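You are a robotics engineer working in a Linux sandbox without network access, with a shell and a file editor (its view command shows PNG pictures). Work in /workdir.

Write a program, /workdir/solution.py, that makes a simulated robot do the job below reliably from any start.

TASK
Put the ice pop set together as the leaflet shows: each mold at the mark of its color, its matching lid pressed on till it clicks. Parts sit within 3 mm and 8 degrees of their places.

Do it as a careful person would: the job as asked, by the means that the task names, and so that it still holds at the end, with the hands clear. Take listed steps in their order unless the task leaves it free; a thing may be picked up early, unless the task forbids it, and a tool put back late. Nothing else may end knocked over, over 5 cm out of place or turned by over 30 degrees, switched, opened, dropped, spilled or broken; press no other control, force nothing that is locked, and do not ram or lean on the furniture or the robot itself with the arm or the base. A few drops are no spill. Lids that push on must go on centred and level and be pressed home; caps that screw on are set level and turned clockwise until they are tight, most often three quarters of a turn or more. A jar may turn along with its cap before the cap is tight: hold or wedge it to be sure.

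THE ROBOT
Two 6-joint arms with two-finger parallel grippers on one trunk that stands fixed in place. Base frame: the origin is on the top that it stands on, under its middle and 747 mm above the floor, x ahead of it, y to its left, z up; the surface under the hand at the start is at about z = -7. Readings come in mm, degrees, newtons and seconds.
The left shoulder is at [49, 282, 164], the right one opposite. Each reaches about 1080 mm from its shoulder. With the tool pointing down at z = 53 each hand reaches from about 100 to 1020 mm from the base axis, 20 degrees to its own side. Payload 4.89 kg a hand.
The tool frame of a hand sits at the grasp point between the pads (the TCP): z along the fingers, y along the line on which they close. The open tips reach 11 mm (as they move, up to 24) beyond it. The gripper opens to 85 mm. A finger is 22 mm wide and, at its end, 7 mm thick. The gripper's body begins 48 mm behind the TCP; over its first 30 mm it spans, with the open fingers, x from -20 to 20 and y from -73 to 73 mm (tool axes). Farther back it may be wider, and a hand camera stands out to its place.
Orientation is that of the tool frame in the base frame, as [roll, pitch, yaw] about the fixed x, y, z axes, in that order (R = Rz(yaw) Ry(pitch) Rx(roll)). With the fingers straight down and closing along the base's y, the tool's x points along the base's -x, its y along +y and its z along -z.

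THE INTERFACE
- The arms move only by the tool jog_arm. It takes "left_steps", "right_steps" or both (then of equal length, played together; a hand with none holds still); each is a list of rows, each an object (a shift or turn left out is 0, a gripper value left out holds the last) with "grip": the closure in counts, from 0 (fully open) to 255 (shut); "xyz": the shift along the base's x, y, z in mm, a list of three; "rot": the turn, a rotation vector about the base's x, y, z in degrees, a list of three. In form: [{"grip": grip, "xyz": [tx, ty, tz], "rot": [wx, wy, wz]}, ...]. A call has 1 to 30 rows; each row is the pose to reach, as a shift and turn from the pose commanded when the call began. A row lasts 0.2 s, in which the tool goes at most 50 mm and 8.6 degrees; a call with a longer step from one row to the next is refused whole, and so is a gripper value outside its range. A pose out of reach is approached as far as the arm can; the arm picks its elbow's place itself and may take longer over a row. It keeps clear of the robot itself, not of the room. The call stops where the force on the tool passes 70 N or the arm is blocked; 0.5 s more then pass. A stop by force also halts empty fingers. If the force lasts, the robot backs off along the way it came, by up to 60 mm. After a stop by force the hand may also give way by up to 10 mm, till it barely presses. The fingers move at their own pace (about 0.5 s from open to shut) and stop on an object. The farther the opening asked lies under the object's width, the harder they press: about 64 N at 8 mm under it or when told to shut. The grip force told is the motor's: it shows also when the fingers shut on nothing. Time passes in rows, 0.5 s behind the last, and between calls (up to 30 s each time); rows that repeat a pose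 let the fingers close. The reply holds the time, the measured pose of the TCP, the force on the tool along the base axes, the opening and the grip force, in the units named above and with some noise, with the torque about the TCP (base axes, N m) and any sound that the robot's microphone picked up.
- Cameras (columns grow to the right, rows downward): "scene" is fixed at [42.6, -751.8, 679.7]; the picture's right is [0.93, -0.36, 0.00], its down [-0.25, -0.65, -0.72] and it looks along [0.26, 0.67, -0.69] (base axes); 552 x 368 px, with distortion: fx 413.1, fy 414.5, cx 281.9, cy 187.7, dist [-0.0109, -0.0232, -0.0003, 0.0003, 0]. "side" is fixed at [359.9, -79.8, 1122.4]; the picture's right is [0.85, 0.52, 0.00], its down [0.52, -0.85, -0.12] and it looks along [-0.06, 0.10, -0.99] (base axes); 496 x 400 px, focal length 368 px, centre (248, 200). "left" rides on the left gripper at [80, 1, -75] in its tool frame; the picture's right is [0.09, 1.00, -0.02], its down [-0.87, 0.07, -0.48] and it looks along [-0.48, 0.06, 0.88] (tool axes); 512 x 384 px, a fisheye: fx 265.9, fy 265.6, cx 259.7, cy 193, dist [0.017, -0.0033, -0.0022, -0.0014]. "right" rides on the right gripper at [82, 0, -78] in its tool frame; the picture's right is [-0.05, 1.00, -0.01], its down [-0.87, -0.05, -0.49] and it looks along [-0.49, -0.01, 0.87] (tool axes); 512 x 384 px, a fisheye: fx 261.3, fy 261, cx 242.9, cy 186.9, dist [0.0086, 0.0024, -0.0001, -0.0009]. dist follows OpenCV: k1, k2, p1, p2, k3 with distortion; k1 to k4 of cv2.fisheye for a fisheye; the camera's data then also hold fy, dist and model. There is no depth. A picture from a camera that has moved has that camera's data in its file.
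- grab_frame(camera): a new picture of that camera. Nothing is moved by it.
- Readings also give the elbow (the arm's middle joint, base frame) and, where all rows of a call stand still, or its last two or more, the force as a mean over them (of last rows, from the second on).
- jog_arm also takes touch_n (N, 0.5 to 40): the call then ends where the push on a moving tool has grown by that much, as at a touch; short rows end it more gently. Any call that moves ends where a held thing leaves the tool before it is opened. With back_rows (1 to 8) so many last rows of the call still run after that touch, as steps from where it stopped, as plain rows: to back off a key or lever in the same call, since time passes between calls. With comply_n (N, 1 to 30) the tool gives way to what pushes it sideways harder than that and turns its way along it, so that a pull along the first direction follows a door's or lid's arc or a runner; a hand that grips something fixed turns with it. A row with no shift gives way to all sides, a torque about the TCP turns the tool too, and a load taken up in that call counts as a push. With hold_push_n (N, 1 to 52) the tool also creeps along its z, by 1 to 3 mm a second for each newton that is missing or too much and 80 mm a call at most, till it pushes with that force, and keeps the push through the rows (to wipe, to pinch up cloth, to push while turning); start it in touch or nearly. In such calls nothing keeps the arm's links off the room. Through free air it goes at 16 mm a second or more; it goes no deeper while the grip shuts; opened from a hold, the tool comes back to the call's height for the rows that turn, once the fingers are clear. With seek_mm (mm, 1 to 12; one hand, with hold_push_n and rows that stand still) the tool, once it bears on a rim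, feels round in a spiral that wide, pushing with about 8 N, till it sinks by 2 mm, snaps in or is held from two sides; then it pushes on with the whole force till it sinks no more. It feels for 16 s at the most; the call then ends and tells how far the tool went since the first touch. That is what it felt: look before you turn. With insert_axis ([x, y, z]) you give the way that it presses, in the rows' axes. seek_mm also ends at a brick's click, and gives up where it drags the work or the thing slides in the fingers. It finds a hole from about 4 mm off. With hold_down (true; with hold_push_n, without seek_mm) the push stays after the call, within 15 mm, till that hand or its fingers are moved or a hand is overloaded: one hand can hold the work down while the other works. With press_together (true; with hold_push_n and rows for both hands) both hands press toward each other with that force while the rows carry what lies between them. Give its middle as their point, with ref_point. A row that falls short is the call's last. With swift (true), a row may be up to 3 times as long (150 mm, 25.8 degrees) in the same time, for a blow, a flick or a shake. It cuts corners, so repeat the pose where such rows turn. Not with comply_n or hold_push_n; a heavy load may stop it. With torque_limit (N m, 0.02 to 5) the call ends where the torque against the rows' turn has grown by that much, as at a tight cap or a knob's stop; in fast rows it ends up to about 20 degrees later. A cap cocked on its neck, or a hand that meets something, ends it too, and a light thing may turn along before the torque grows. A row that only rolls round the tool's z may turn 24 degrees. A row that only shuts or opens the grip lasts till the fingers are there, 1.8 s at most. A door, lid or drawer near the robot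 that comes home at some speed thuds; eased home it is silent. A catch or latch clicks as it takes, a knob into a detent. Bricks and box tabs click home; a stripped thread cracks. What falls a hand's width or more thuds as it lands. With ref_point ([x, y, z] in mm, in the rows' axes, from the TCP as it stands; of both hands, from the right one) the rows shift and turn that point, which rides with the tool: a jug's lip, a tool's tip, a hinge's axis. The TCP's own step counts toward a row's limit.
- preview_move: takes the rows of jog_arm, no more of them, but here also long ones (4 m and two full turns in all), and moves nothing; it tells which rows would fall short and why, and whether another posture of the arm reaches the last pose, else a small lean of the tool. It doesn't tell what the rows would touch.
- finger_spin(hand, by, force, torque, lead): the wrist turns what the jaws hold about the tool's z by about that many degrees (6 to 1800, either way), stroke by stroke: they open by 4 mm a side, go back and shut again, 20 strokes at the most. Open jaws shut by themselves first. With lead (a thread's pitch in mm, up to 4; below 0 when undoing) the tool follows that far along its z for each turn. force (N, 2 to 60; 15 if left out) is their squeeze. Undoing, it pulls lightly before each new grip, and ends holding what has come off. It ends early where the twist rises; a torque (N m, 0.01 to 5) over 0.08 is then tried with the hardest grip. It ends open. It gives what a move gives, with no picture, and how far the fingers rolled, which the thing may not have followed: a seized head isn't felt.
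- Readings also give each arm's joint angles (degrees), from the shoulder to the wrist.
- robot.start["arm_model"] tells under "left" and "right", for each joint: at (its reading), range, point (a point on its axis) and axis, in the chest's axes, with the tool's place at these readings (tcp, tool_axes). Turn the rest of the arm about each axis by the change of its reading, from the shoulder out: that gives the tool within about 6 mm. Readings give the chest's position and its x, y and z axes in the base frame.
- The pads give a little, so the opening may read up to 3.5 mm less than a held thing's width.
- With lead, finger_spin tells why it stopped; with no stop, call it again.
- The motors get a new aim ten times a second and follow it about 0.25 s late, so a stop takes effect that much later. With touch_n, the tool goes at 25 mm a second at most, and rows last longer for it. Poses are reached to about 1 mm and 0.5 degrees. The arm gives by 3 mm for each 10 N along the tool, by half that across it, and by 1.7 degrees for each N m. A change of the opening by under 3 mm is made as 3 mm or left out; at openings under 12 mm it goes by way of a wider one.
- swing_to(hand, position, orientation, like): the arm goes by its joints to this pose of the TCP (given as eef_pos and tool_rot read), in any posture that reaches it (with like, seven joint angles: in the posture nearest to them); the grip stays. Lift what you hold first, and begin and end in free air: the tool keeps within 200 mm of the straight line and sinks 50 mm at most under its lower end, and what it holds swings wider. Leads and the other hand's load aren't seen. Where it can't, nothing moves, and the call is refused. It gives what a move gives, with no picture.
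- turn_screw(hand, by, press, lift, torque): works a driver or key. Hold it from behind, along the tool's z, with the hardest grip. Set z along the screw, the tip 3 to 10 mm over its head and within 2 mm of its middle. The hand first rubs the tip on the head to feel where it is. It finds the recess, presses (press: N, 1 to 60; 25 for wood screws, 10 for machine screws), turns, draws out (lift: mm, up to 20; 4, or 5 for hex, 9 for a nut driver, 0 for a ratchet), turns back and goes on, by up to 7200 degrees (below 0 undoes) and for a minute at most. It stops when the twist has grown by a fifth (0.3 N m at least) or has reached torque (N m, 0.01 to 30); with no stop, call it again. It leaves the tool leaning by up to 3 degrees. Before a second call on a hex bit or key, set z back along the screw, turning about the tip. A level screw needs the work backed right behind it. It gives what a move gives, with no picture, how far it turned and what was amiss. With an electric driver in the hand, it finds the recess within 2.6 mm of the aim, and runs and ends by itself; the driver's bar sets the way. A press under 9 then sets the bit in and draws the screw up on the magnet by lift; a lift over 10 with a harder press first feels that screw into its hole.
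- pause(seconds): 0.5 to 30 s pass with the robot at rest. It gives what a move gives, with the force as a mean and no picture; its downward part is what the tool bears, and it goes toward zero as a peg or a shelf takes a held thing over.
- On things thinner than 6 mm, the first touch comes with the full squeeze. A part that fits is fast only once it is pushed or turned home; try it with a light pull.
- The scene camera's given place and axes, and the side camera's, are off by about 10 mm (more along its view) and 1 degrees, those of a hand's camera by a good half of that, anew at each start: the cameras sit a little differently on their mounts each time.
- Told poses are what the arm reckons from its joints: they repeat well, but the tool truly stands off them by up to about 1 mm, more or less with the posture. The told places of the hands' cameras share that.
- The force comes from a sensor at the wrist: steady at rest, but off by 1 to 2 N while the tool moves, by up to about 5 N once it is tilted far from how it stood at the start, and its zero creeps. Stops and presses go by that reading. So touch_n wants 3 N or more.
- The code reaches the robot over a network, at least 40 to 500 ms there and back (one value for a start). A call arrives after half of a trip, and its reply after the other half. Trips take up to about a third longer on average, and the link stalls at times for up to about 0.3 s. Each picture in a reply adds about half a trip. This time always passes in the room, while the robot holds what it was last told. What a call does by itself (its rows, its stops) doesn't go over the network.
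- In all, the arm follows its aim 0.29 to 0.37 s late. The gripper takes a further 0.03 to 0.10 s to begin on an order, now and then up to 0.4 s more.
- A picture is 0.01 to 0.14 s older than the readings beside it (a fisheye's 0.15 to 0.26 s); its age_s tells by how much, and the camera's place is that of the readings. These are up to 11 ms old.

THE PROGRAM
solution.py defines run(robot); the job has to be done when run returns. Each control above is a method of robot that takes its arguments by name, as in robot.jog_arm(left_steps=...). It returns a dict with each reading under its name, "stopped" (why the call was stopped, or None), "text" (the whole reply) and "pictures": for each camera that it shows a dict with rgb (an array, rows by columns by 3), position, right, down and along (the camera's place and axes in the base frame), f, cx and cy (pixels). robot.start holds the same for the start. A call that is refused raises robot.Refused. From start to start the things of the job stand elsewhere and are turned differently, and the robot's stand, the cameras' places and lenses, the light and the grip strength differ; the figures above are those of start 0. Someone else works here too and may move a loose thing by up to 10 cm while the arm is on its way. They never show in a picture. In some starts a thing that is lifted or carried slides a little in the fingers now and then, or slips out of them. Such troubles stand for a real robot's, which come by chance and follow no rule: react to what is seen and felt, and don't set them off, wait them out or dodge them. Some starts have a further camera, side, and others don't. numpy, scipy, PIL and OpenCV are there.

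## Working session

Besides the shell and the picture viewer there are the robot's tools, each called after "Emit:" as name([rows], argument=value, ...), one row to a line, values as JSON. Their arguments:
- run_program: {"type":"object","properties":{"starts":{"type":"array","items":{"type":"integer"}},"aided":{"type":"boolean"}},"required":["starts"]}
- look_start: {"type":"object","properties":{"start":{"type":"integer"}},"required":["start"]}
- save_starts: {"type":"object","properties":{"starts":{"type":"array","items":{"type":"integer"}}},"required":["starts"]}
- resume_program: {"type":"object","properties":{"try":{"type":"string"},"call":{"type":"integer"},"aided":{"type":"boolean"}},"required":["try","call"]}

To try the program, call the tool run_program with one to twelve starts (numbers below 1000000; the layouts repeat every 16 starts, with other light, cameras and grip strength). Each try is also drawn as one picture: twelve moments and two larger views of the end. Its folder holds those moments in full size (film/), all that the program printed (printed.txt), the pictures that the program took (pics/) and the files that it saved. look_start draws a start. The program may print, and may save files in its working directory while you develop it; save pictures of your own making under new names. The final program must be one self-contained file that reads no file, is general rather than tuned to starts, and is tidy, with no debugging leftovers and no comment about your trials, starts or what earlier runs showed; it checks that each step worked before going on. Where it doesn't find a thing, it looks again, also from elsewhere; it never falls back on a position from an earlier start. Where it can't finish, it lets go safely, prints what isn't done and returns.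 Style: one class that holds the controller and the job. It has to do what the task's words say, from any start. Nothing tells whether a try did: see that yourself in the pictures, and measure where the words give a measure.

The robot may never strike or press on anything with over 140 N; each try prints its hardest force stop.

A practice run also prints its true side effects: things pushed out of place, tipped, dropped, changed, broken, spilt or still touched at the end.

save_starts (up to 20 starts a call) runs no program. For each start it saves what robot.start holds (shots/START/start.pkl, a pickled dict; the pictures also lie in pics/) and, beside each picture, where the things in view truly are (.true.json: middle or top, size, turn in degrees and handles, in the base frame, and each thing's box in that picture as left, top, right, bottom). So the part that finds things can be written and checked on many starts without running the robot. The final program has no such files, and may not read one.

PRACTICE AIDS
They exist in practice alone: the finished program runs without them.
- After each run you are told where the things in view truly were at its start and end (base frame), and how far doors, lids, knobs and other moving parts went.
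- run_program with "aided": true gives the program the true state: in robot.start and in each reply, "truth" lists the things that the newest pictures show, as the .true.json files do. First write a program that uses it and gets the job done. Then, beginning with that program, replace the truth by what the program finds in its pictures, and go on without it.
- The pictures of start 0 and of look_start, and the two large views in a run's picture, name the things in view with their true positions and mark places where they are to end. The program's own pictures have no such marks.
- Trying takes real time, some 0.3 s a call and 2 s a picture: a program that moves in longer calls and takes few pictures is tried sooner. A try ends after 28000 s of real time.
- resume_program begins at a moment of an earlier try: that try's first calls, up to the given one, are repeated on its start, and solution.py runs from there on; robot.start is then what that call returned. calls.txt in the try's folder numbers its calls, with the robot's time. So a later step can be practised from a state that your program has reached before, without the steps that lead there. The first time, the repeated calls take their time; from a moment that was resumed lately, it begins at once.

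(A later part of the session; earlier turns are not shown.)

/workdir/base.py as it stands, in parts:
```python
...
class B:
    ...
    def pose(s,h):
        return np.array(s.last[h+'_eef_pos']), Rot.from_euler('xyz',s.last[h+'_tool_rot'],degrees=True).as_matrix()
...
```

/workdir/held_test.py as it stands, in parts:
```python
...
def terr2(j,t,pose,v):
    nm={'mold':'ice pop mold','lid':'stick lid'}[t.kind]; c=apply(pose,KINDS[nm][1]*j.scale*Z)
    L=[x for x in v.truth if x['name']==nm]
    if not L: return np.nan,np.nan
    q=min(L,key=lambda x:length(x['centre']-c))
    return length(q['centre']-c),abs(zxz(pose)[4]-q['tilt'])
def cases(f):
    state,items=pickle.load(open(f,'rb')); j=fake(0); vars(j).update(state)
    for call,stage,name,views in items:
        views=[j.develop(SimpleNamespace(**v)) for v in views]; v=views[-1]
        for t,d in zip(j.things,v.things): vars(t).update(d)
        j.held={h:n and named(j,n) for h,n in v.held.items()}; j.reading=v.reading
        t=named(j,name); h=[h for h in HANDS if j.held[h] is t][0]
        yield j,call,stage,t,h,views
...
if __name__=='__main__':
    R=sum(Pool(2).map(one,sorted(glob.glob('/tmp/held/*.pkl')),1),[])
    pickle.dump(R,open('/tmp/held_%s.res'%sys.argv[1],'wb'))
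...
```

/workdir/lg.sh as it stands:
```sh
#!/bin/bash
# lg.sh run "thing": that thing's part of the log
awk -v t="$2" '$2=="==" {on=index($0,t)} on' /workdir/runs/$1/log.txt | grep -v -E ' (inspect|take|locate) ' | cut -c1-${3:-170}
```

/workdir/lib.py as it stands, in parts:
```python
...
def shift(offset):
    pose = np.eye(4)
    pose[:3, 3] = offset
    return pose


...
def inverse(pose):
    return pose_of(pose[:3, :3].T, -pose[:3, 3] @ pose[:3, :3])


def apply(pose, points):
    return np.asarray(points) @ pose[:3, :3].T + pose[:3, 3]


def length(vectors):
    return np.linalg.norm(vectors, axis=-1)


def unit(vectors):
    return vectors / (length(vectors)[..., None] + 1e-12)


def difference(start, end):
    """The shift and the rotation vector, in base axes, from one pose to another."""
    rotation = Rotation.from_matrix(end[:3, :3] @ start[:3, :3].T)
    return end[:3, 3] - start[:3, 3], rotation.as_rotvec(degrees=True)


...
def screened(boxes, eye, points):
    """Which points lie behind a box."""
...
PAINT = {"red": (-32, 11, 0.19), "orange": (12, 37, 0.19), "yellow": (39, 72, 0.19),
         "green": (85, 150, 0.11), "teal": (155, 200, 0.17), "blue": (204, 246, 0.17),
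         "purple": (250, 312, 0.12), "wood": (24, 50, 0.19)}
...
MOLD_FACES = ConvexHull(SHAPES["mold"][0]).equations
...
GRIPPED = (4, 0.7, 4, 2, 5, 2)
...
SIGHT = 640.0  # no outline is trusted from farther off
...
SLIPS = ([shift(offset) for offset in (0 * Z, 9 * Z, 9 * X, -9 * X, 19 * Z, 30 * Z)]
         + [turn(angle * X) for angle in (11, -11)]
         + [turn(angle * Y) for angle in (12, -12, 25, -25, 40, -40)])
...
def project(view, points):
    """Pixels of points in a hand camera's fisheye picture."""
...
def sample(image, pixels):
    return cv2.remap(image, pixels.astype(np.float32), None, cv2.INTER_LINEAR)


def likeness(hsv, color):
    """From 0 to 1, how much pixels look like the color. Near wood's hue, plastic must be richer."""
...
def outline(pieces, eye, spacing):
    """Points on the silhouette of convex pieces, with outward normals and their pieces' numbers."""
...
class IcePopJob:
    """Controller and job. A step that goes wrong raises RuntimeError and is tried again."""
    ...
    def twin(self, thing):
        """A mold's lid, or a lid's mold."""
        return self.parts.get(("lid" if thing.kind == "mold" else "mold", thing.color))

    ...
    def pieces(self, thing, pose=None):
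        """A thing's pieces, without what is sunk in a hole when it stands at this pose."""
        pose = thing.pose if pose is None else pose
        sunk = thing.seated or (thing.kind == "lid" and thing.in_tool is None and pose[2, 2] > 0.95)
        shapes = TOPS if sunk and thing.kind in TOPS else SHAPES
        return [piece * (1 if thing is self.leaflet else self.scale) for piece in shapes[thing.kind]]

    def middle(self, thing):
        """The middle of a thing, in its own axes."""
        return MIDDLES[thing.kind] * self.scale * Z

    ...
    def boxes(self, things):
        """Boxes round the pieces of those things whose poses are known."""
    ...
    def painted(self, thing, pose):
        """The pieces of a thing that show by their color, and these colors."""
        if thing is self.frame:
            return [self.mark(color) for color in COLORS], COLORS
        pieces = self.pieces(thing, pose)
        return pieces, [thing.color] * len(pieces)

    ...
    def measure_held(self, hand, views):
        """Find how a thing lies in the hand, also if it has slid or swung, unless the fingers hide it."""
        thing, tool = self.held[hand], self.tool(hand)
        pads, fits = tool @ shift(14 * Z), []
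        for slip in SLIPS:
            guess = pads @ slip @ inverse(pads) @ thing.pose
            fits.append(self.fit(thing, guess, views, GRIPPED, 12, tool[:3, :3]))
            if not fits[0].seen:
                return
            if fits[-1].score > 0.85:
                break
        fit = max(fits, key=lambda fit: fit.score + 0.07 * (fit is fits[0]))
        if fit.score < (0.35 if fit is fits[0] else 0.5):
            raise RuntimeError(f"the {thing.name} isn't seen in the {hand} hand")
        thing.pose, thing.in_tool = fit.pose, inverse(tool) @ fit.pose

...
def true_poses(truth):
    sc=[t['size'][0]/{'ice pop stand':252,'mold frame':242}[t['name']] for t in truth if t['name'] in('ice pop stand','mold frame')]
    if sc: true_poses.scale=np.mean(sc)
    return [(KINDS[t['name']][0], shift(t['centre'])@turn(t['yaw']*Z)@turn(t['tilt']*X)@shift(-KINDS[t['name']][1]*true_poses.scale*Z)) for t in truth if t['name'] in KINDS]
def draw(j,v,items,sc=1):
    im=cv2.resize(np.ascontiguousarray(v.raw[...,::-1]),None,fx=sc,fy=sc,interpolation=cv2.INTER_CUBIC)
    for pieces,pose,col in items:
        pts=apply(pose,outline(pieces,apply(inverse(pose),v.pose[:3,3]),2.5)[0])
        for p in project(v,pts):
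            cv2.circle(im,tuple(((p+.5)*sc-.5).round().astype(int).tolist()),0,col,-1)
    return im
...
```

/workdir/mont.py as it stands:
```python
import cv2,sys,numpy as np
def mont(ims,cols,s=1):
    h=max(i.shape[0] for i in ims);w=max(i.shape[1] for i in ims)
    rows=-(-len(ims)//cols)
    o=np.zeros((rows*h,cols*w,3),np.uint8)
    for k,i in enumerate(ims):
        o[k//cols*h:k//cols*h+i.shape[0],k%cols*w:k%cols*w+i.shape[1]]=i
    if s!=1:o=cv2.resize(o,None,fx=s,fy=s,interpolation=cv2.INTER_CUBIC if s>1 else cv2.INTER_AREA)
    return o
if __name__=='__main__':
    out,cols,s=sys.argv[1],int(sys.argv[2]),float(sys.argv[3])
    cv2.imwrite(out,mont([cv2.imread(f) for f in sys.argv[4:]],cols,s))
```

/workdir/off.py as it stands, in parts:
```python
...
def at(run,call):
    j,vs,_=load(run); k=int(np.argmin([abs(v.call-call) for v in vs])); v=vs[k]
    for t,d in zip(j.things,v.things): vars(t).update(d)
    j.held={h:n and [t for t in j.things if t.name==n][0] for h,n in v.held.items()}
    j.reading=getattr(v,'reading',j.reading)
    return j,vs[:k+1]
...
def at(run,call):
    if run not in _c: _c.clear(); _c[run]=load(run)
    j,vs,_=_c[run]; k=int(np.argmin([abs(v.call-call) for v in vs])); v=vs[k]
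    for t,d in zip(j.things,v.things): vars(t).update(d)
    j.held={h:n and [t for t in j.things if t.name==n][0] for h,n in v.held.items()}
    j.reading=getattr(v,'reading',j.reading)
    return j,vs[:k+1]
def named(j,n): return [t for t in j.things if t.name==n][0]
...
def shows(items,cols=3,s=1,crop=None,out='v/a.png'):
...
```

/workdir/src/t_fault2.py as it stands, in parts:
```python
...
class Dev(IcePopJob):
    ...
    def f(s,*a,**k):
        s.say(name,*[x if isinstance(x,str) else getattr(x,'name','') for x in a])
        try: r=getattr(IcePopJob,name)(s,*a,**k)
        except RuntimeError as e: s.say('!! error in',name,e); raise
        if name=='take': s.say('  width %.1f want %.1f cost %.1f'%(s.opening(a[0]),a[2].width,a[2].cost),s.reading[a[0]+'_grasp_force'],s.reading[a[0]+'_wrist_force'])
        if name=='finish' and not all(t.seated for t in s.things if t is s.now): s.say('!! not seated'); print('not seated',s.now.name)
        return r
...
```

View /workdir/runs/020_start45/film.png

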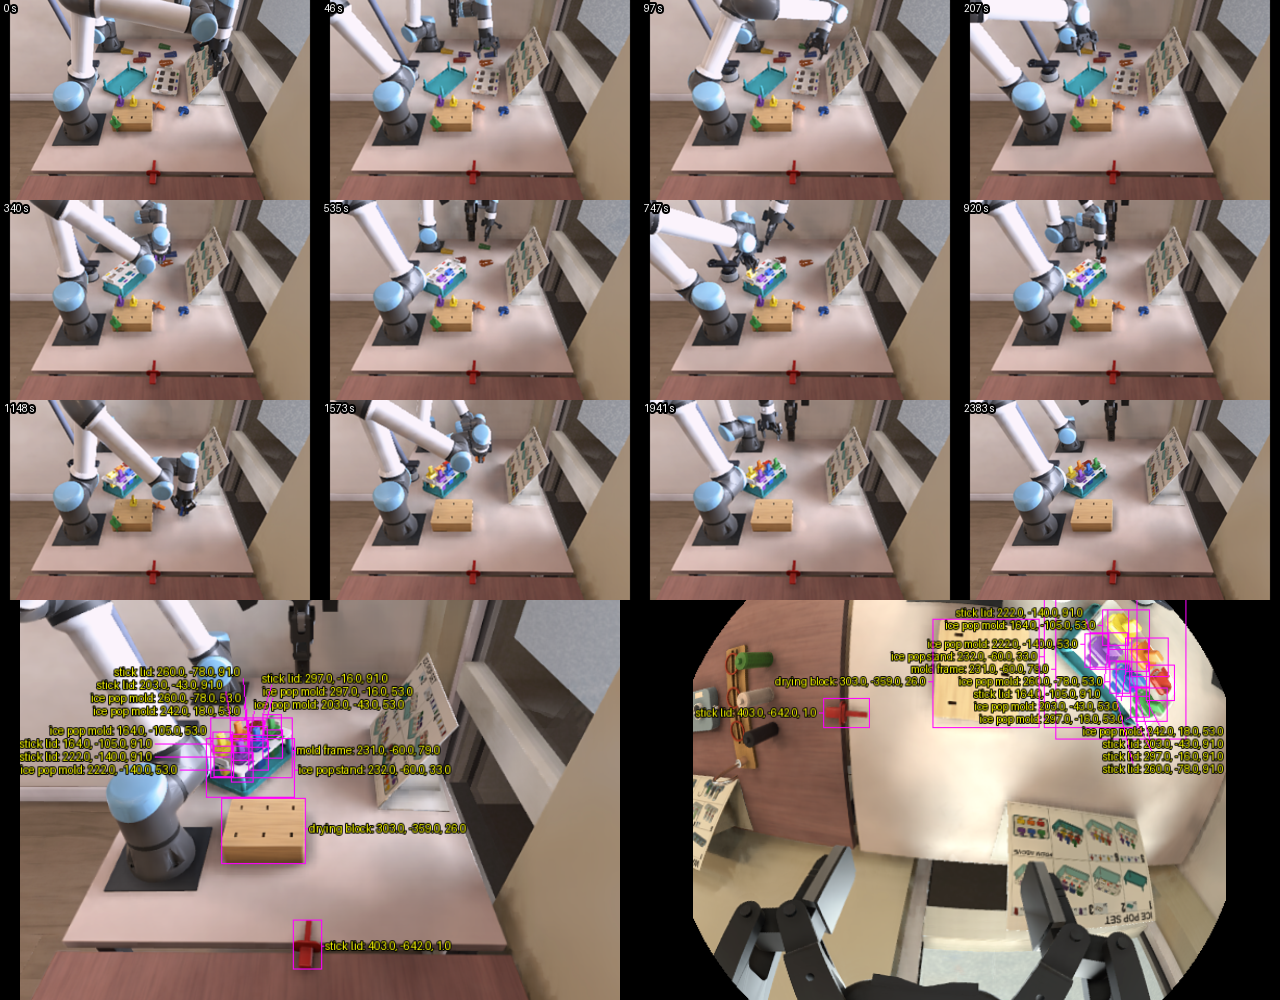

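```bash
cd /workdir && ./lg.sh 020_start45 "green lid" | head -50; echo; ./lg.sh 020_start38 "yellow mold" | grep -v 'fit measure_held' | head -60; cat off.py
```

```text
634 == green lid
643 pick green lid
647   fit pick green lid score 1.00 seen 1.00 moved 0.5 0.3 err 1.2 2.0
652   width 22.3 want 24.8 cost 14.8 72.9 [-0.4, -0.6, 1.1]
653 set_in right 
660   fit sight_seat white frame score 0.79 seen 0.56 moved 0.7 0.2 err 1.1 0.4
660   fit sight_seat white frame score 0.87 seen 0.81 moved 0.8 0.2 err 0.9 0.3
660   fit sight_seat white frame score 0.83 seen 0.81 moved 0.8 0.1 err 1.0 0.2
660   fit measure_held green lid score 0.76 seen 0.74 moved 1.0 4.2 err 0.9 2.7
660   fit measure_held green lid score 0.76 seen 0.74 moved 9.4 3.7 err 0.9 2.3
660   fit measure_held green lid score 0.75 seen 0.71 moved 8.8 3.1 err 0.5 1.8
660   fit measure_held green lid score 0.76 seen 0.73 moved 7.8 5.0 err 1.5 3.5
660   fit measure_held green lid score 0.24 seen 0.83 moved 4.9 2.2 err 18.5 1.0
660   fit measure_held green lid score 0.05 seen 0.90 moved 4.1 2.9 err 29.4 1.5
660   fit measure_held green lid score 0.40 seen 0.72 moved 4.9 6.1 err 5.8 10.8
660   fit measure_held green lid score 0.36 seen 0.73 moved 3.5 9.0 err 4.8 10.2
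660   fit measure_held green lid score 0.73 seen 0.74 moved 3.2 13.4 err 1.1 0.9
660   fit measure_held green lid score 0.78 seen 0.69 moved 2.3 6.3 err 1.7 4.5
660   fit measure_held green lid score 0.18 seen 0.70 moved 8.8 11.9 err 0.5 15.3
660   fit measure_held green lid score 0.51 seen 0.71 moved 6.7 10.8 err 1.8 13.4
660   fit measure_held green lid score 0.08 seen 0.68 moved 5.6 2.7 err 17.5 38.9
660   fit measure_held green lid score 0.22 seen 0.78 moved 6.5 0.3 err 6.8 38.2
668   touch set_in {'step': 2, 'touch_n': 5} [ 0.7 -0.7 10.8]
668 finish right
671 !! not seated
679 pick green lid
683   fit pick green lid score 0.91 seen 1.00 moved 0.6 0.3 err 2.0 0.8
688   width 12.4 want 12.4 cost 0.0 84.8 [-1.4, -0.3, 0.7]
688 finish right
689   push 15 None [298.6 -14.9 126.3] [-1.8, -3.4, 16.0]
690   push 28 None [298.9 -14.9 126.2] [-3.7, -3.5, 28.5]
691   push 40 None [299.  -14.8 126.1] [-6.2, -5.3, 38.7]
692 !! snap None [0.7, -1.2, -0.5] [-7.3, -7.1, 51.2]
692   push 52 None [299.2 -15.  125. ] [-7.3, -7.1, 51.2]
693   push None None [299.  -14.9 125.1] [0.8, -1.3, 19.8]
694   push None None [298.7 -15.9 125.2] [-0.7, 1.2, 7.4]
695   push None None [297.9 -15.8 125.3] [-0.8, -1.0, 3.3]

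337 == yellow mold
346 pick yellow mold
350   fit pick yellow mold score 0.96 seen 1.00 moved 0.2 0.4 err 1.9 0.8
355   width 44.7 want 45.0 cost 5.9 37.8 [-0.7, -0.1, 1.7]
356 hand_over left  
363   fit hand_over yellow mold score 0.80 seen 0.79 moved 0.2 0.0 err 5.1 9.0
369   width 29.1 want 28.2 cost 0.0 40.5 [-1.9, 1.3, 3.2]
375 set_in right 
383   fit sight_seat white frame score 0.98 seen 0.85 moved 0.7 0.0 err 0.2 0.1
383   fit sight_seat white frame score 0.99 seen 0.96 moved 1.2 0.1 err 0.7 0.2
383   fit sight_seat white frame score 0.99 seen 0.96 moved 1.2 0.0 err 0.7 0.2
387   touch set_in {'step': 6, 'touch_n': 5} [-0.2  0.2 51.8]
388 !! error in set_in the yellow mold hasn't gone in
388 set_in right 
396   fit sight_seat white frame score 0.97 seen 0.84 moved 0.5 0.2 err 0.4 0.2
396   fit sight_seat white frame score 1.00 seen 0.96 moved 0.2 0.2 err 0.9 0.3
396   fit sight_seat white frame score 0.99 seen 0.96 moved 0.2 0.0 err 0.9 0.2
400   touch set_in {'step': 6, 'touch_n': 5} [ 0.2  0.3 51. ]
401 !! error in set_in the yellow mold hasn't gone in
401 set_in right 
409   fit sight_seat white frame score 0.97 seen 0.84 moved 1.0 0.1 err 0.2 0.2
409   fit sight_seat white frame score 0.99 seen 0.95 moved 0.3 0.1 err 1.0 0.2
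409   fit sight_seat white frame score 0.98 seen 0.95 moved 0.2 0.1 err 1.0 0.2
413   touch set_in {'step': 6, 'touch_n': 5} [ 0.1  0.3 50.2]
414 !! error in set_in the yellow mold hasn't gone in
414 lay_down right
417   touch lay_down {'step': 5, 'touch_n': 4} [ 0.2 -0.2  3.3]
428 sweep left
450 sweep right
470 pick yellow mold
475   fit pick yellow mold score 0.99 seen 1.00 moved 0.2 0.1 err 0.4 0.4
480   width 27.9 want 28.2 cost 0.0 41.1 [0.3, -0.1, 0.8]
481 set_in left 
488   fit sight_seat white frame score 0.99 seen 0.68 moved 1.0 0.1 err 1.3 0.2
488   fit sight_seat white frame score 1.00 seen 1.00 moved 0.3 0.3 err 1.0 0.4
488   fit sight_seat white frame score 1.00 seen 1.00 moved 0.0 0.1 err 1.0 0.2
496   touch set_in {'step': 2, 'touch_n': 5} [ 0.2 -0.2  7. ]
496 finish left
502   fit finish yellow mold score 0.63 seen 0.80 moved 1.8 1.9 err 2.6 2.0
502   fit check_seated white frame score 0.97 seen 0.95 moved 0.1 0.1 err 0.9 0.2
from lib import *
import glob,json,truth
def fake(s):
    st=pickle.load(open(f'/workdir/shots/{s}/start.pkl','rb'))
    return IcePopJob(SimpleNamespace(start=st,Refused=Exception))
def load(run):
    s=int(run.split('start')[1]); j=fake(0)
    d=pickle.load(open(f'/workdir/runs/{run}/survey.pkl','rb'))
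    vars(j).update(d['state']); true_poses.scale=j.scale
    return j,[j.develop(SimpleNamespace(**v)) for v in d['views']],s
RUNS=['006_start%d'%k for k in (0,1,18,3,4,5,8,12)]+['008_start%d'%k for k in (7,9,13,14)]
WALLS={0:(12,612),1:(1.5,564),2:(-11,614),3:(-8,590),4:(-9.5,686),5:(-1,654),7:(-1.5,570),8:(-.5,604),9:(-12,648),12:(3,714),13:(-2,560),14:(-4.5,556)}
def world(s):
    j=fake(s); tr=truth.things(s); T=true_poses(tr); j.scale=true_poses.scale; j.surveyed=True
    cols={'mold':list(COLORS),'lid':list(COLORS)}
    for (k,p),t in zip(T,tr):
        if k in cols:
            if k=='lid' and t['tilt']>109: p=p@turn(90*Z)
            j.parts[k,cols[k].pop()].pose=p
        else: getattr(j,k).pose=p
        if k=='stand': j.table=p[2,3]
        if k=='leaflet': lf=t
    q=j.leaflet.pose@shift([0,-lf['size'][1]/2-8,0]); q[2,3]=j.table; j.leaflet.pose=q@turn(55*X)
    yaw,off=WALLS.get(s%16,(lf['yaw']+90,q[1,3]+580))
    j.bounds['left']=(np.array([330,off,0]),turn(yaw*Z)[:3,1]); j.bounds['far']=(apply(q,[0,220,0]),q[:3,1])
    return j
LAYOUTS=[0,1,18,3,4,5,6,7,8,9,10,11,12,13,14,15]
from mont import mont
def show(run,calls,cols=3,s=1,out='v/a.png',crop=None):
    j,vs,_=load(run); ims=[]
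    for c in calls:
        v=vs[c] if c<0 else min(vs,key=lambda v:abs(v.call-c))
        ts=[SimpleNamespace(**t) for t in v.things]; j.leaflet=ts[3]
        im=draw(j,v,[(j.pieces(t),t.pose,(255,0,255)) for t in ts if t.pose is not None],s)
        if crop: im=im[crop[1]*s:crop[3]*s,crop[0]*s:crop[2]*s].copy()
        cv2.putText(im,'%d %s'%(v.call,v.hand),(3,14),0,.5,(0,255,255)); ims.append(im)
    cv2.imwrite(out,mont(ims,cols))
def at(run,call):
    j,vs,_=load(run); k=int(np.argmin([abs(v.call-call) for v in vs])); v=vs[k]
    for t,d in zip(j.things,v.things): vars(t).update(d)
    j.held={h:n and [t for t in j.things if t.name==n][0] for h,n in v.held.items()}
    j.reading=getattr(v,'reading',j.reading)
    return j,vs[:k+1]
if __name__=='__main__':
    import sys; show(sys.argv[1],[int(a) for a in sys.argv[2:]])
def terr(j,t,pose,v):
    c=[q@turn(a*Z)@shift(j.middle(t)) for k,q in true_poses(v.truth) if k==t.kind for a in(0,180)]
    e=min((difference(q,pose@shift(j.middle(t))) for q in c),key=lambda d:length(d[0])+length(d[1]))
    return '%s %s'%((e[0]@pose[:3,:3]).round(1),(e[1]@pose[:3,:3]).round(1))
def gaps(j,arm,other,boxes):
    links = np.r_[arm.fore, arm.head] + [0, 0, 0, 8]
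    outer = np.r_[links, arm.gripper]
    moving = np.r_[outer, arm.upper]
    d=dict(box=box_gap(moving, boxes), trunk=sphere_gap(outer, TRUNK), other=sphere_gap(moving, other.whole),
                   self1=sphere_gap(np.r_[arm.head, arm.gripper], np.r_[arm.foot, arm.upper]),
                   self2=sphere_gap(arm.gripper, arm.fore),
                   table=5 * (outer[:, 2] - outer[:, 3] - j.table).min(),
                   **{k:((point - outer[:, :3]) @ outward - outer[:, 3]).min() for k,(point, outward) in j.bounds.items()})
    return {k:round(float(v)) for k,v in d.items() if v<70}
def put(j,h,tool):
    j.reading=dict(j.reading)
    j.reading[h+'_tool_rot']=Rotation.from_matrix(tool[:3,:3]).as_euler('xyz',degrees=True); j.reading[h+'_eef_pos']=tool[:3,3]
    j.reading[h+'_joint angles']=np.insert(j.solve(h,tool),2,0)
import re
_c={}
def at(run,call):
    if run not in _c: _c.clear(); _c[run]=load(run)
    j,vs,_=_c[run]; k=int(np.argmin([abs(v.call-call) for v in vs])); v=vs[k]
    for t,d in zip(j.things,v.things): vars(t).update(d)
    j.held={h:n and [t for t in j.things if t.name==n][0] for h,n in v.held.items()}
    j.reading=getattr(v,'reading',j.reading)
    return j,vs[:k+1]
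def named(j,n): return [t for t in j.things if t.name==n][0]
def err(j,t,pose,v):
    c=[q@turn(a*Z)@shift(j.middle(t)) for k,q in true_poses(v.truth) if k==t.kind for a in(0,180)]
    if not c: return np.array([np.nan]*2)
    e=min((difference(q,pose@shift(j.middle(t))) for q in c),key=lambda d:length(d[0])+length(d[1]))
    return np.array([length(e[0]),length(e[1])])
def shows(items,cols=3,s=1,crop=None,out='v/a.png'):
    ims=[]
    for r,c in items:
        j,vs=at(r,c); v=vs[-1]
        im=draw(j,v,[(j.pieces(t),t.pose,(255,0,255)) for t in j.things if t.pose is not None],s)
        if crop: im=im[crop[1]*s:crop[3]*s,crop[0]*s:crop[2]*s].copy()
        cv2.putText(im,'%s %d %s'%(r[9:],v.call,v.hand),(3,14),0,.5,(0,255,255)); ims.append(im)
    cv2.imwrite(out,mont(ims,cols))
```

```bash
cd /workdir && ./lg.sh 020_start45 "red lid" | head -12; grep -A14 '== red lid' runs/020_start45/log.txt | head -20; cat > a.py <<'EOF'
from off import *
shows([('020_start38',c) for c in (361,363,373,375,381,383)],s=1)
EOF
python3 a.py
```

```text
828 == red lid
828 sweep right
840 sweep left
862 sweep right
875 sweep left
896 sweep right
909 sweep left
930 sweep right
943 sweep left
964 sweep right
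977 sweep left
998 sweep right
828 == red lid
828 locate red lid
828 sweep right
840 sweep left
853 inspect red lid left 
861 !! error in locate the red lid isn't found
861 locate red lid
862 sweep right
875 sweep left
888 inspect red lid left 
896 !! error in locate the red lid isn't found
896 locate red lid
896 sweep right
909 sweep left
922 inspect red lid left 
--
1032 == red lid
1032 locate red lid
1032 sweep right
1045 sweep left
```

View /workdir/v/a.png

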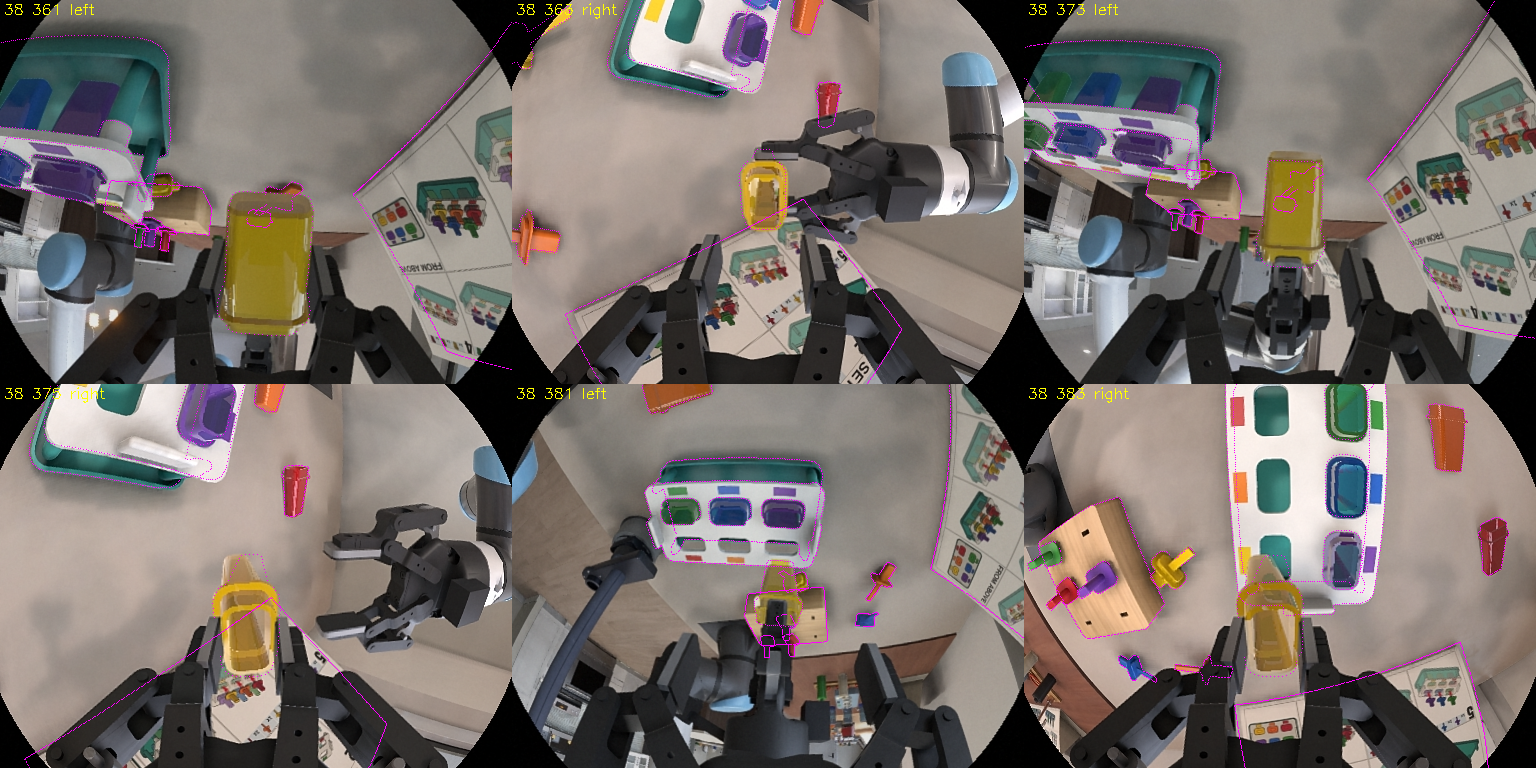

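```bash
cd /workdir && ./lg.sh 020_start38 "yellow mold" | head -58 | cut -c1-100; cat > a.py <<'EOF'
from off import *
ims=[]
for c,box in ((361,(180,170,340,350)),(363,(170,110,330,290)),(373,(190,120,350,300)),(375,(170,150,330,330)),(381,(190,140,350,320)),(383,(170,150,330,330))):
    j,vs=at('020_start38',c); v=vs[-1]; t=named(j,'yellow mold')
    q=min([q for k,q in true_poses(v.truth) if k=='mold'],key=lambda q:length(q[:3,3]-t.pose[:3,3]))
    s=3; im=draw(j,v,[(j.pieces(t),t.pose,(255,0,255))],s)
    ims.append(im[box[1]*s:box[3]*s,box[0]*s:box[2]*s])
cv2.imwrite('v/a.png',mont(ims,3))
EOF
python3 a.py
```

```text
337 == yellow mold
346 pick yellow mold
350   fit pick yellow mold score 0.96 seen 1.00 moved 0.2 0.4 err 1.9 0.8
355   width 44.7 want 45.0 cost 5.9 37.8 [-0.7, -0.1, 1.7]
356 hand_over left  
363   fit measure_held yellow mold score 0.67 seen 0.87 moved 6.0 9.3 err 5.0 9.0
363   fit measure_held yellow mold score 0.70 seen 0.81 moved 10.4 1.3 err 1.4 0.9
363   fit measure_held yellow mold score 0.66 seen 0.80 moved 6.9 1.4 err 2.1 0.9
363   fit measure_held yellow mold score 0.67 seen 0.85 moved 5.7 7.4 err 5.9 7.1
363   fit measure_held yellow mold score 0.15 seen 0.93 moved 1.8 2.9 err 21.9 2.5
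363   fit measure_held yellow mold score 0.15 seen 1.00 moved 4.7 1.0 err 26.7 1.3
363   fit measure_held yellow mold score 0.46 seen 0.81 moved 5.0 7.0 err 4.4 12.1
363   fit measure_held yellow mold score 0.52 seen 0.87 moved 4.4 6.1 err 3.6 11.3
363   fit measure_held yellow mold score 0.69 seen 0.87 moved 8.0 1.0 err 5.0 10.8
363   fit measure_held yellow mold score 0.67 seen 0.82 moved 2.4 9.7 err 2.1 2.9
363   fit measure_held yellow mold score 0.41 seen 0.87 moved 2.8 2.1 err 6.1 22.6
363   fit measure_held yellow mold score 0.14 seen 0.88 moved 2.5 1.6 err 4.6 23.9
363   fit measure_held yellow mold score 0.36 seen 0.87 moved 3.8 6.9 err 10.9 32.8
363   fit measure_held yellow mold score 0.15 seen 0.83 moved 6.0 3.6 err 10.5 36.8
363   fit hand_over yellow mold score 0.80 seen 0.79 moved 0.2 0.0 err 5.1 9.0
369   width 29.1 want 28.2 cost 0.0 40.5 [-1.9, 1.3, 3.2]
375   fit measure_held yellow mold score 0.58 seen 0.89 moved 1.4 0.5 err 5.0 9.0
375   fit measure_held yellow mold score 0.57 seen 0.89 moved 6.9 1.0 err 4.8 9.9
375   fit measure_held yellow mold score 0.37 seen 0.89 moved 2.5 2.5 err 9.0 9.6
375   fit measure_held yellow mold score 0.59 seen 0.89 moved 8.3 1.2 err 5.0 8.9
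375   fit measure_held yellow mold score 0.25 seen 1.00 moved 4.8 3.9 err 12.4 10.0
375   fit measure_held yellow mold score 0.20 seen 1.00 moved 7.7 3.7 err 20.7 9.1
375   fit measure_held yellow mold score 0.65 seen 0.90 moved 4.9 1.1 err 1.9 3.3
375   fit measure_held yellow mold score 0.30 seen 0.89 moved 7.4 4.4 err 12.1 19.3
375   fit measure_held yellow mold score 0.26 seen 0.89 moved 0.3 0.3 err 9.9 14.9
375   fit measure_held yellow mold score 0.32 seen 0.90 moved 1.8 0.7 err 8.6 15.5
375   fit measure_held yellow mold score 0.07 seen 0.90 moved 2.6 1.2 err 18.2 24.9
375   fit measure_held yellow mold score 0.26 seen 0.89 moved 2.1 1.8 err 14.5 28.7
375   fit measure_held yellow mold score 0.09 seen 0.89 moved 2.4 2.2 err 24.6 38.3
375   fit measure_held yellow mold score 0.12 seen 0.88 moved 2.1 0.3 err 24.7 41.6
375 set_in right 
383   fit sight_seat white frame score 0.98 seen 0.85 moved 0.7 0.0 err 0.2 0.1
383   fit sight_seat white frame score 0.99 seen 0.96 moved 1.2 0.1 err 0.7 0.2
383   fit sight_seat white frame score 0.99 seen 0.96 moved 1.2 0.0 err 0.7 0.2
383   fit measure_held yellow mold score 0.58 seen 0.83 moved 1.7 1.3 err 5.9 8.6
383   fit measure_held yellow mold score 0.58 seen 0.84 moved 5.8 1.7 err 5.9 9.2
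383   fit measure_held yellow mold score 0.54 seen 0.83 moved 7.7 2.8 err 6.1 9.0
383   fit measure_held yellow mold score 0.60 seen 0.84 moved 7.4 3.2 err 6.0 9.1
383   fit measure_held yellow mold score 0.33 seen 0.85 moved 3.3 3.5 err 17.1 9.4
383   fit measure_held yellow mold score 0.14 seen 0.94 moved 2.2 0.7 err 31.2 9.3
383   fit measure_held yellow mold score 0.51 seen 0.81 moved 3.2 1.5 err 1.2 21.0
383   fit measure_held yellow mold score 0.35 seen 0.84 moved 2.2 3.9 err 13.1 4.7
383   fit measure_held yellow mold score 0.49 seen 0.83 moved 5.7 6.4 err 6.5 10.3
383   fit measure_held yellow mold score 0.54 seen 0.83 moved 5.7 6.9 err 6.3 9.9
383   fit measure_held yellow mold score 0.17 seen 0.83 moved 4.4 1.9 err 13.7 28.4
383   fit measure_held yellow mold score 0.31 seen 0.81 moved 4.3 0.9 err 13.6 27.0
383   fit measure_held yellow mold score 0.07 seen 0.82 moved 5.7 4.3 err 21.3 45.2
383   fit measure_held yellow mold score 0.08 seen 0.80 moved 3.3 0.4 err 24.0 41.3
387   touch set_in {'step': 6, 'touch_n': 5} [-0.2  0.2 51.8]
388 !! error in set_in the yellow mold hasn't gone in
388 set_in right 
396   fit sight_seat white frame score 0.97 seen 0.84 moved 0.5 0.2 err 0.4 0.2
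396   fit sight_seat white frame score 1.00 seen 0.96 moved 0.2 0.2 err 0.9 0.3
```

View /workdir/v/a.png

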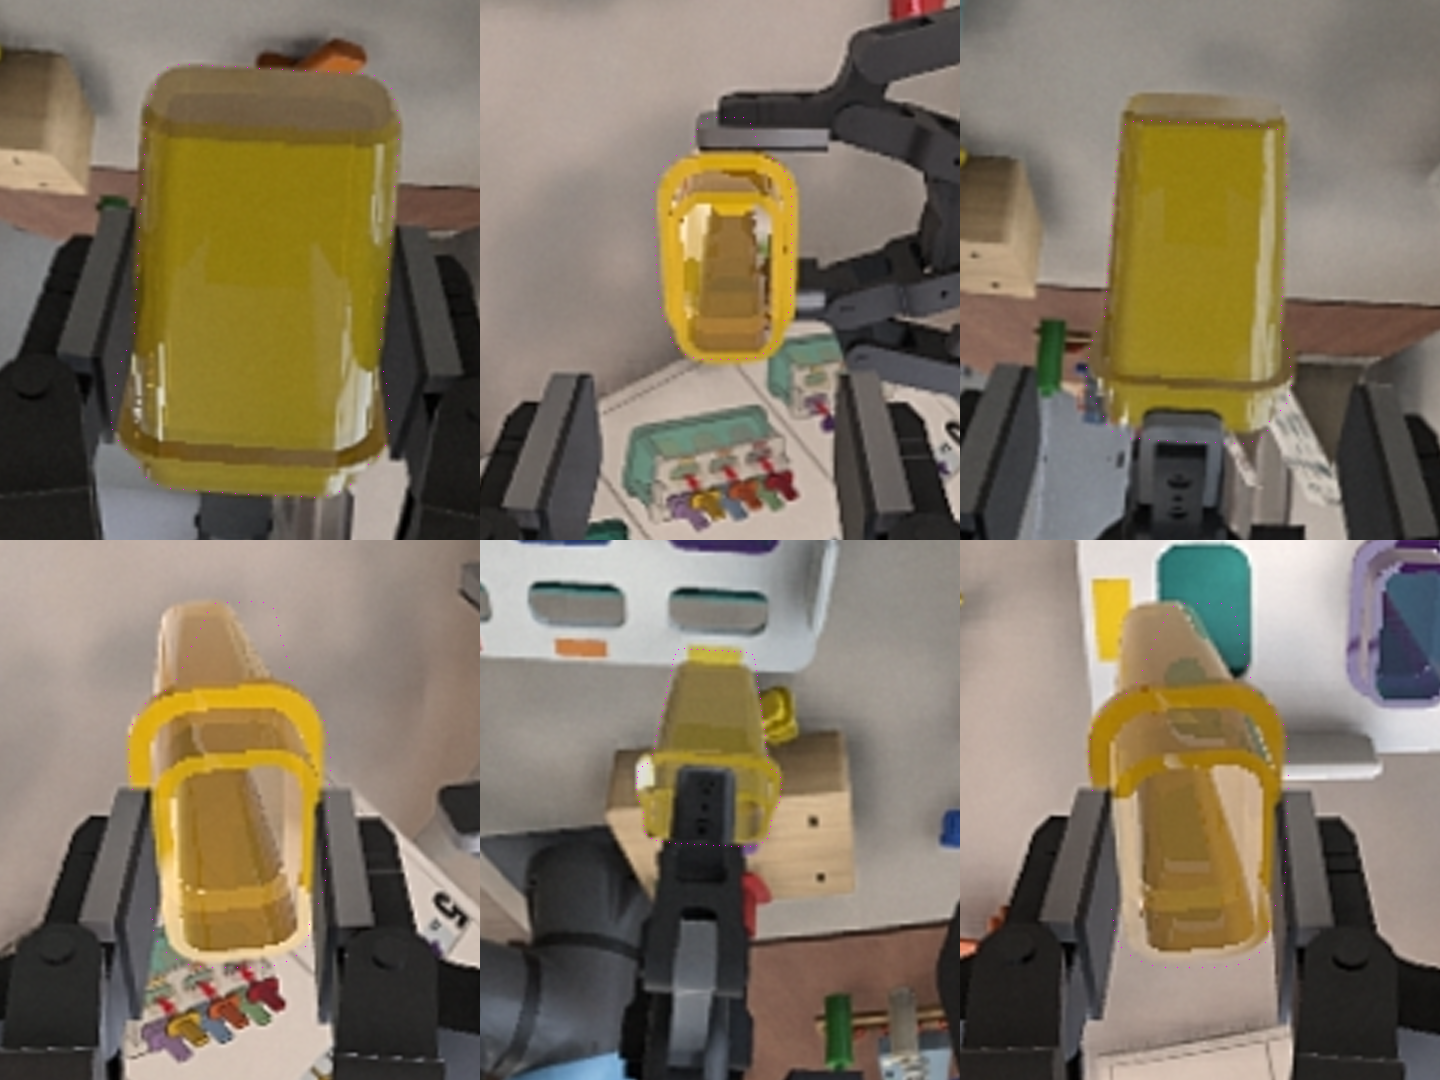

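```bash
cd /workdir && cat mk_held.py; ls /tmp/held | wc -l; df -h /workdir | tail -1
```

```text
from off import *
import os
for run in sorted(glob.glob('runs/01[3-9]_*')+glob.glob('runs/02*')):
    run=run[5:]
    if os.path.exists(f'/tmp/held/{run}.pkl') or not os.path.exists(f'runs/{run}/survey.pkl'): continue
    d=pickle.load(open(f'runs/{run}/survey.pkl','rb')); vs=d['views']; out=[]; stage=None; last=None
    for l in open(f'runs/{run}/log.txt'):
        p=l.split()
        if len(p)>1 and p[1] in('pick','hand_over','set_in'): stage=p[1]
        if len(p)>1 and p[1]=='take' and stage=='hand_over': stage='after'
        if 'fit measure_held' in l and p[0]!=last and p[4]!='frame':
            last=p[0]; k=[i for i,v in enumerate(vs) if v['call']==int(p[0])][0]
            if vs[k]['truth']: out.append((int(p[0]),stage,p[3]+' '+p[4],vs[k-(stage!='pick'):k+1]))
    pickle.dump((d['state'],out),open(f'/tmp/held/{run}.pkl','wb'))
31
/dev/vda        252G   11G   71G  13% /
```

```bash
cd /workdir && python3 mk_held.py && cat > exp.py <<'EOF'
import sys,os
from held_test import *
import lib
P=dict(tint=0,pale=0,gl=-0.33,pen=0,tight=0,cap=9,tw=1.0,early=0.85,lo=.35,hi=.5,t0=0.02,t1=0.1)
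def glancing(faces, eye, points):
    slopes = unit(points - eye) @ faces[:, :3].T
    depths = np.where(slopes < 0, (faces[:, :3] @ eye + faces[:, 3]) / (np.abs(slopes) + 1e-9), -np.inf)
    return slopes[np.arange(len(points)), depths.argmax(1)] > P['gl']
def tint(hsv,color):
    return hsv[...,1]*np.cos(np.radians(hsv[...,0]-np.mean(PAINT[color][:2])))*np.clip(hsv[...,2]/0.25,0,1)
def edges(self, view, thing, pose, boxes, reach):
    eye = view.pose[:3, 3]
    pieces, colors = self.painted(thing, pose)
    spacing = 5.0 if thing.kind in ("stand", "block") else 2.0
    local_eye = apply(inverse(pose), eye)
    points, normals, numbers = outline(pieces, local_eye, spacing)
    pale = (thing.kind == "mold") & (numbers == 0)
    pale[pale] = glancing(MOLD_FACES, local_eye / self.scale, (points - normals)[pale] / self.scale)
    points, normals = apply(pose, points), normals @ pose[:3, :3].T
    visible = self.visible(view, points, boxes)
    blends = screened(self.boxes([self.twin(thing)]), eye, 4 * (points + 1.5 * normals) - 3 * eye)
    seen = visible & ~blends & (~pale|bool(P['pale']))
    if seen.sum() < 12 or length(pose[:3, 3] - eye) > SIGHT:
        return None
    points, normals, colors, pale = points[seen], normals[seen], np.array(colors)[numbers[seen]], pale[seen]
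    pixel_size = np.maximum(length(points - eye) / view.focal[0], 0.7)
    steps = np.arange(-reach - 2.5, reach + 2.6, 0.5)
    across = normals[:, None] * np.outer(pixel_size, steps)[..., None]
    strips = sample(view.rgb, project(view, points[:, None] + across))
    hsv = cv2.cvtColor(strips, cv2.COLOR_RGB2HSV)
    inside = np.zeros(hsv.shape[:2])
    for color in set(colors):
        inside[colors == color] = likeness(hsv[colors == color], color)
    fall = np.clip(inside[:, :-8] - inside[:, 8:], 0, 1)
    if thing.kind=='mold' and (P['pale'] or P['tint']):
        t=tint(hsv,thing.color); f2=P['tw']*np.clip((t[:,:-8]-t[:,8:]-P['t0'])/P['t1'],0,1)*0.4*(1-inside[:,8:])*np.clip((t[:,:-8]-.08)/.08,0,1)
        if P['tint']: fall=np.maximum(fall,f2*P['tint'])
        if P['pale']: fall[pale]=np.maximum(fall,f2)[pale]
    change = strips[:, 5:-3] - strips[:, 3:-5]
    contrast = length(change - 0.6 * change.mean(2, keepdims=True))
    strength = contrast/(1+contrast/P['cap']) * np.minimum(fall, 0.5) * (1 - 0.5 * (steps[4:-4] / (reach + 0.5)) ** 2)
    rows, best = np.arange(len(points)), strength[:, 1:-1].argmax(1) + 1
    before, peak, after = (contrast[rows, best + k] for k in (-1, 0, 1))
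    fraction = np.clip((after - before) / np.maximum(4 * peak - 2 * (before + after), 1e-6), -1, 1)
    return SimpleNamespace(points=points, normals=normals, pixel_size=pixel_size,
                           miss=steps[best + 4] + fraction / 2, share=visible.mean(),
                           sure=np.clip((fall[rows, best] - 0.1) / 0.3, 0, 1))
def measure_held(self, hand, views):
    thing, tool = self.held[hand], self.tool(hand)
    pads, fits = tool @ shift(14 * Z), []
    for slip,reach in [(np.eye(4),P['tight'])]*bool(P['tight'])+[(s,12) for s in SLIPS]:
        guess = pads @ slip @ inverse(pads) @ thing.pose
        fits.append(self.fit(thing, guess, views, GRIPPED, reach, tool[:3, :3]))
        if not fits[0].seen:
            return
        if fits[-1].score > P['early']:
            break
    def far(fit):
        d=difference(thing.pose@shift(self.middle(thing)),fit.pose@shift(self.middle(thing))); return min((length(d[0])+length(d[1]))/12,1)
    fit = max(fits, key=lambda fit: fit.score - P['pen']*far(fit) if P['pen'] else fit.score+ 0.07 * (fit is fits[0]))
    if fit.score < (P['lo']+(P['hi']-P['lo'])*far(fit) if P['pen'] else 0.35 if fit is fits[0] else 0.5):
        raise RuntimeError(f"the {thing.name} isn't seen in the {hand} hand")
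    thing.pose, thing.in_tool = fit.pose, inverse(tool) @ fit.pose
IcePopJob.edges=edges; IcePopJob.measure_held=measure_held
D=dict(P)
def one(f):
    rows=[]
    for j,call,stage,t,h,views in cases(f):
        if stage=='pick' or t.kind not in KIND: continue
        before=terr2(j,t,t.pose,views[-1]); pose=t.pose
        if not before[0]<60: continue
        for k,V in enumerate(VAR):
            P.update(D); P.update(V); t.pose=pose
            try: j.measure_held(h,views); ok=1
            except RuntimeError: ok=0
            rows.append((k,f[10:-4],call,stage,t.name,ok,*before,*terr2(j,t,t.pose,views[-1])))
    return rows
KIND=sys.argv[1].split(','); VAR=[eval('dict(%s)'%a) for a in sys.argv[2:]]
if __name__=='__main__':
    R=sum(Pool(2).map(one,sorted(glob.glob('/tmp/held/*.pkl')),1),[]); pickle.dump(R,open('/tmp/exp.res','wb'))
    for k,V in enumerate(VAR):
        print(V)
        for kind in KIND:
            for st in('hand_over','after','set_in'):
                A=np.array([r[5:] for r in R if r[0]==k and r[3]==st and kind in r[4]])
                print('  ',kind,st,len(A),'unseen',int((1-A[:,0]).sum()),'bad',int(((A[:,1]>4)|(A[:,2]>5)).sum()),'->',int(((A[:,3]>4)|(A[:,4]>5)).sum()),int(((A[:,3]>2.5)|(A[:,4]>3)).sum()),'mean',A[:,3:].mean(0))
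EOF
time python3 exp.py mold "" "pen=.03,tight=3" "pen=.03,tight=3,pale=1" "pen=.03,tight=3,pale=1,tint=1" "pen=.03,tight=3,pale=1,tint=1,cap=.03" "pen=.03,tight=3,gl=-.5"
```

```text
{}
   mold hand_over 255 unseen 2 bad 27 -> 13 29 mean [1.42 1.61]
   mold after 250 unseen 0 bad 10 -> 10 24 mean [1.31 1.44]
   mold set_in 225 unseen 0 bad 15 -> 4 14 mean [1.26 0.82]
{'pen': 0.03, 'tight': 3}
   mold hand_over 255 unseen 2 bad 27 -> 13 29 mean [1.41 1.56]
   mold after 250 unseen 0 bad 10 -> 8 24 mean [1.28 1.37]
   mold set_in 225 unseen 0 bad 15 -> 4 13 mean [1.27 0.83]
{'pen': 0.03, 'tight': 3, 'pale': 1}
   mold hand_over 255 unseen 3 bad 27 -> 26 46 mean [1.53 1.96]
   mold after 250 unseen 0 bad 10 -> 2 11 mean [1.07 1.07]
   mold set_in 225 unseen 0 bad 15 -> 4 14 mean [1.22 0.72]
{'pen': 0.03, 'tight': 3, 'pale': 1, 'tint': 1}
   mold hand_over 255 unseen 3 bad 27 -> 19 39 mean [1.42 1.75]
   mold after 250 unseen 0 bad 10 -> 3 9 mean [1.05 1.07]
   mold set_in 225 unseen 0 bad 15 -> 3 11 mean [1.19 0.73]
{'pen': 0.03, 'tight': 3, 'pale': 1, 'tint': 1, 'cap': 0.03}
   mold hand_over 255 unseen 0 bad 27 -> 20 38 mean [1.45 1.82]
   mold after 250 unseen 0 bad 10 -> 4 11 mean [1.05 1.06]
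   mold set_in 225 unseen 0 bad 15 -> 2 10 mean [1.15 0.69]
{'pen': 0.03, 'tight': 3, 'gl': -0.5}
   mold hand_over 255 unseen 4 bad 27 -> 12 28 mean [1.34 1.44]
   mold after 250 unseen 1 bad 10 -> 5 27 mean [1.34 1.21]
   mold set_in 225 unseen 0 bad 15 -> 6 22 mean [1.38 0.96]
real	9m21.740s
user	18m26.175s
sys	0m2.005s
```

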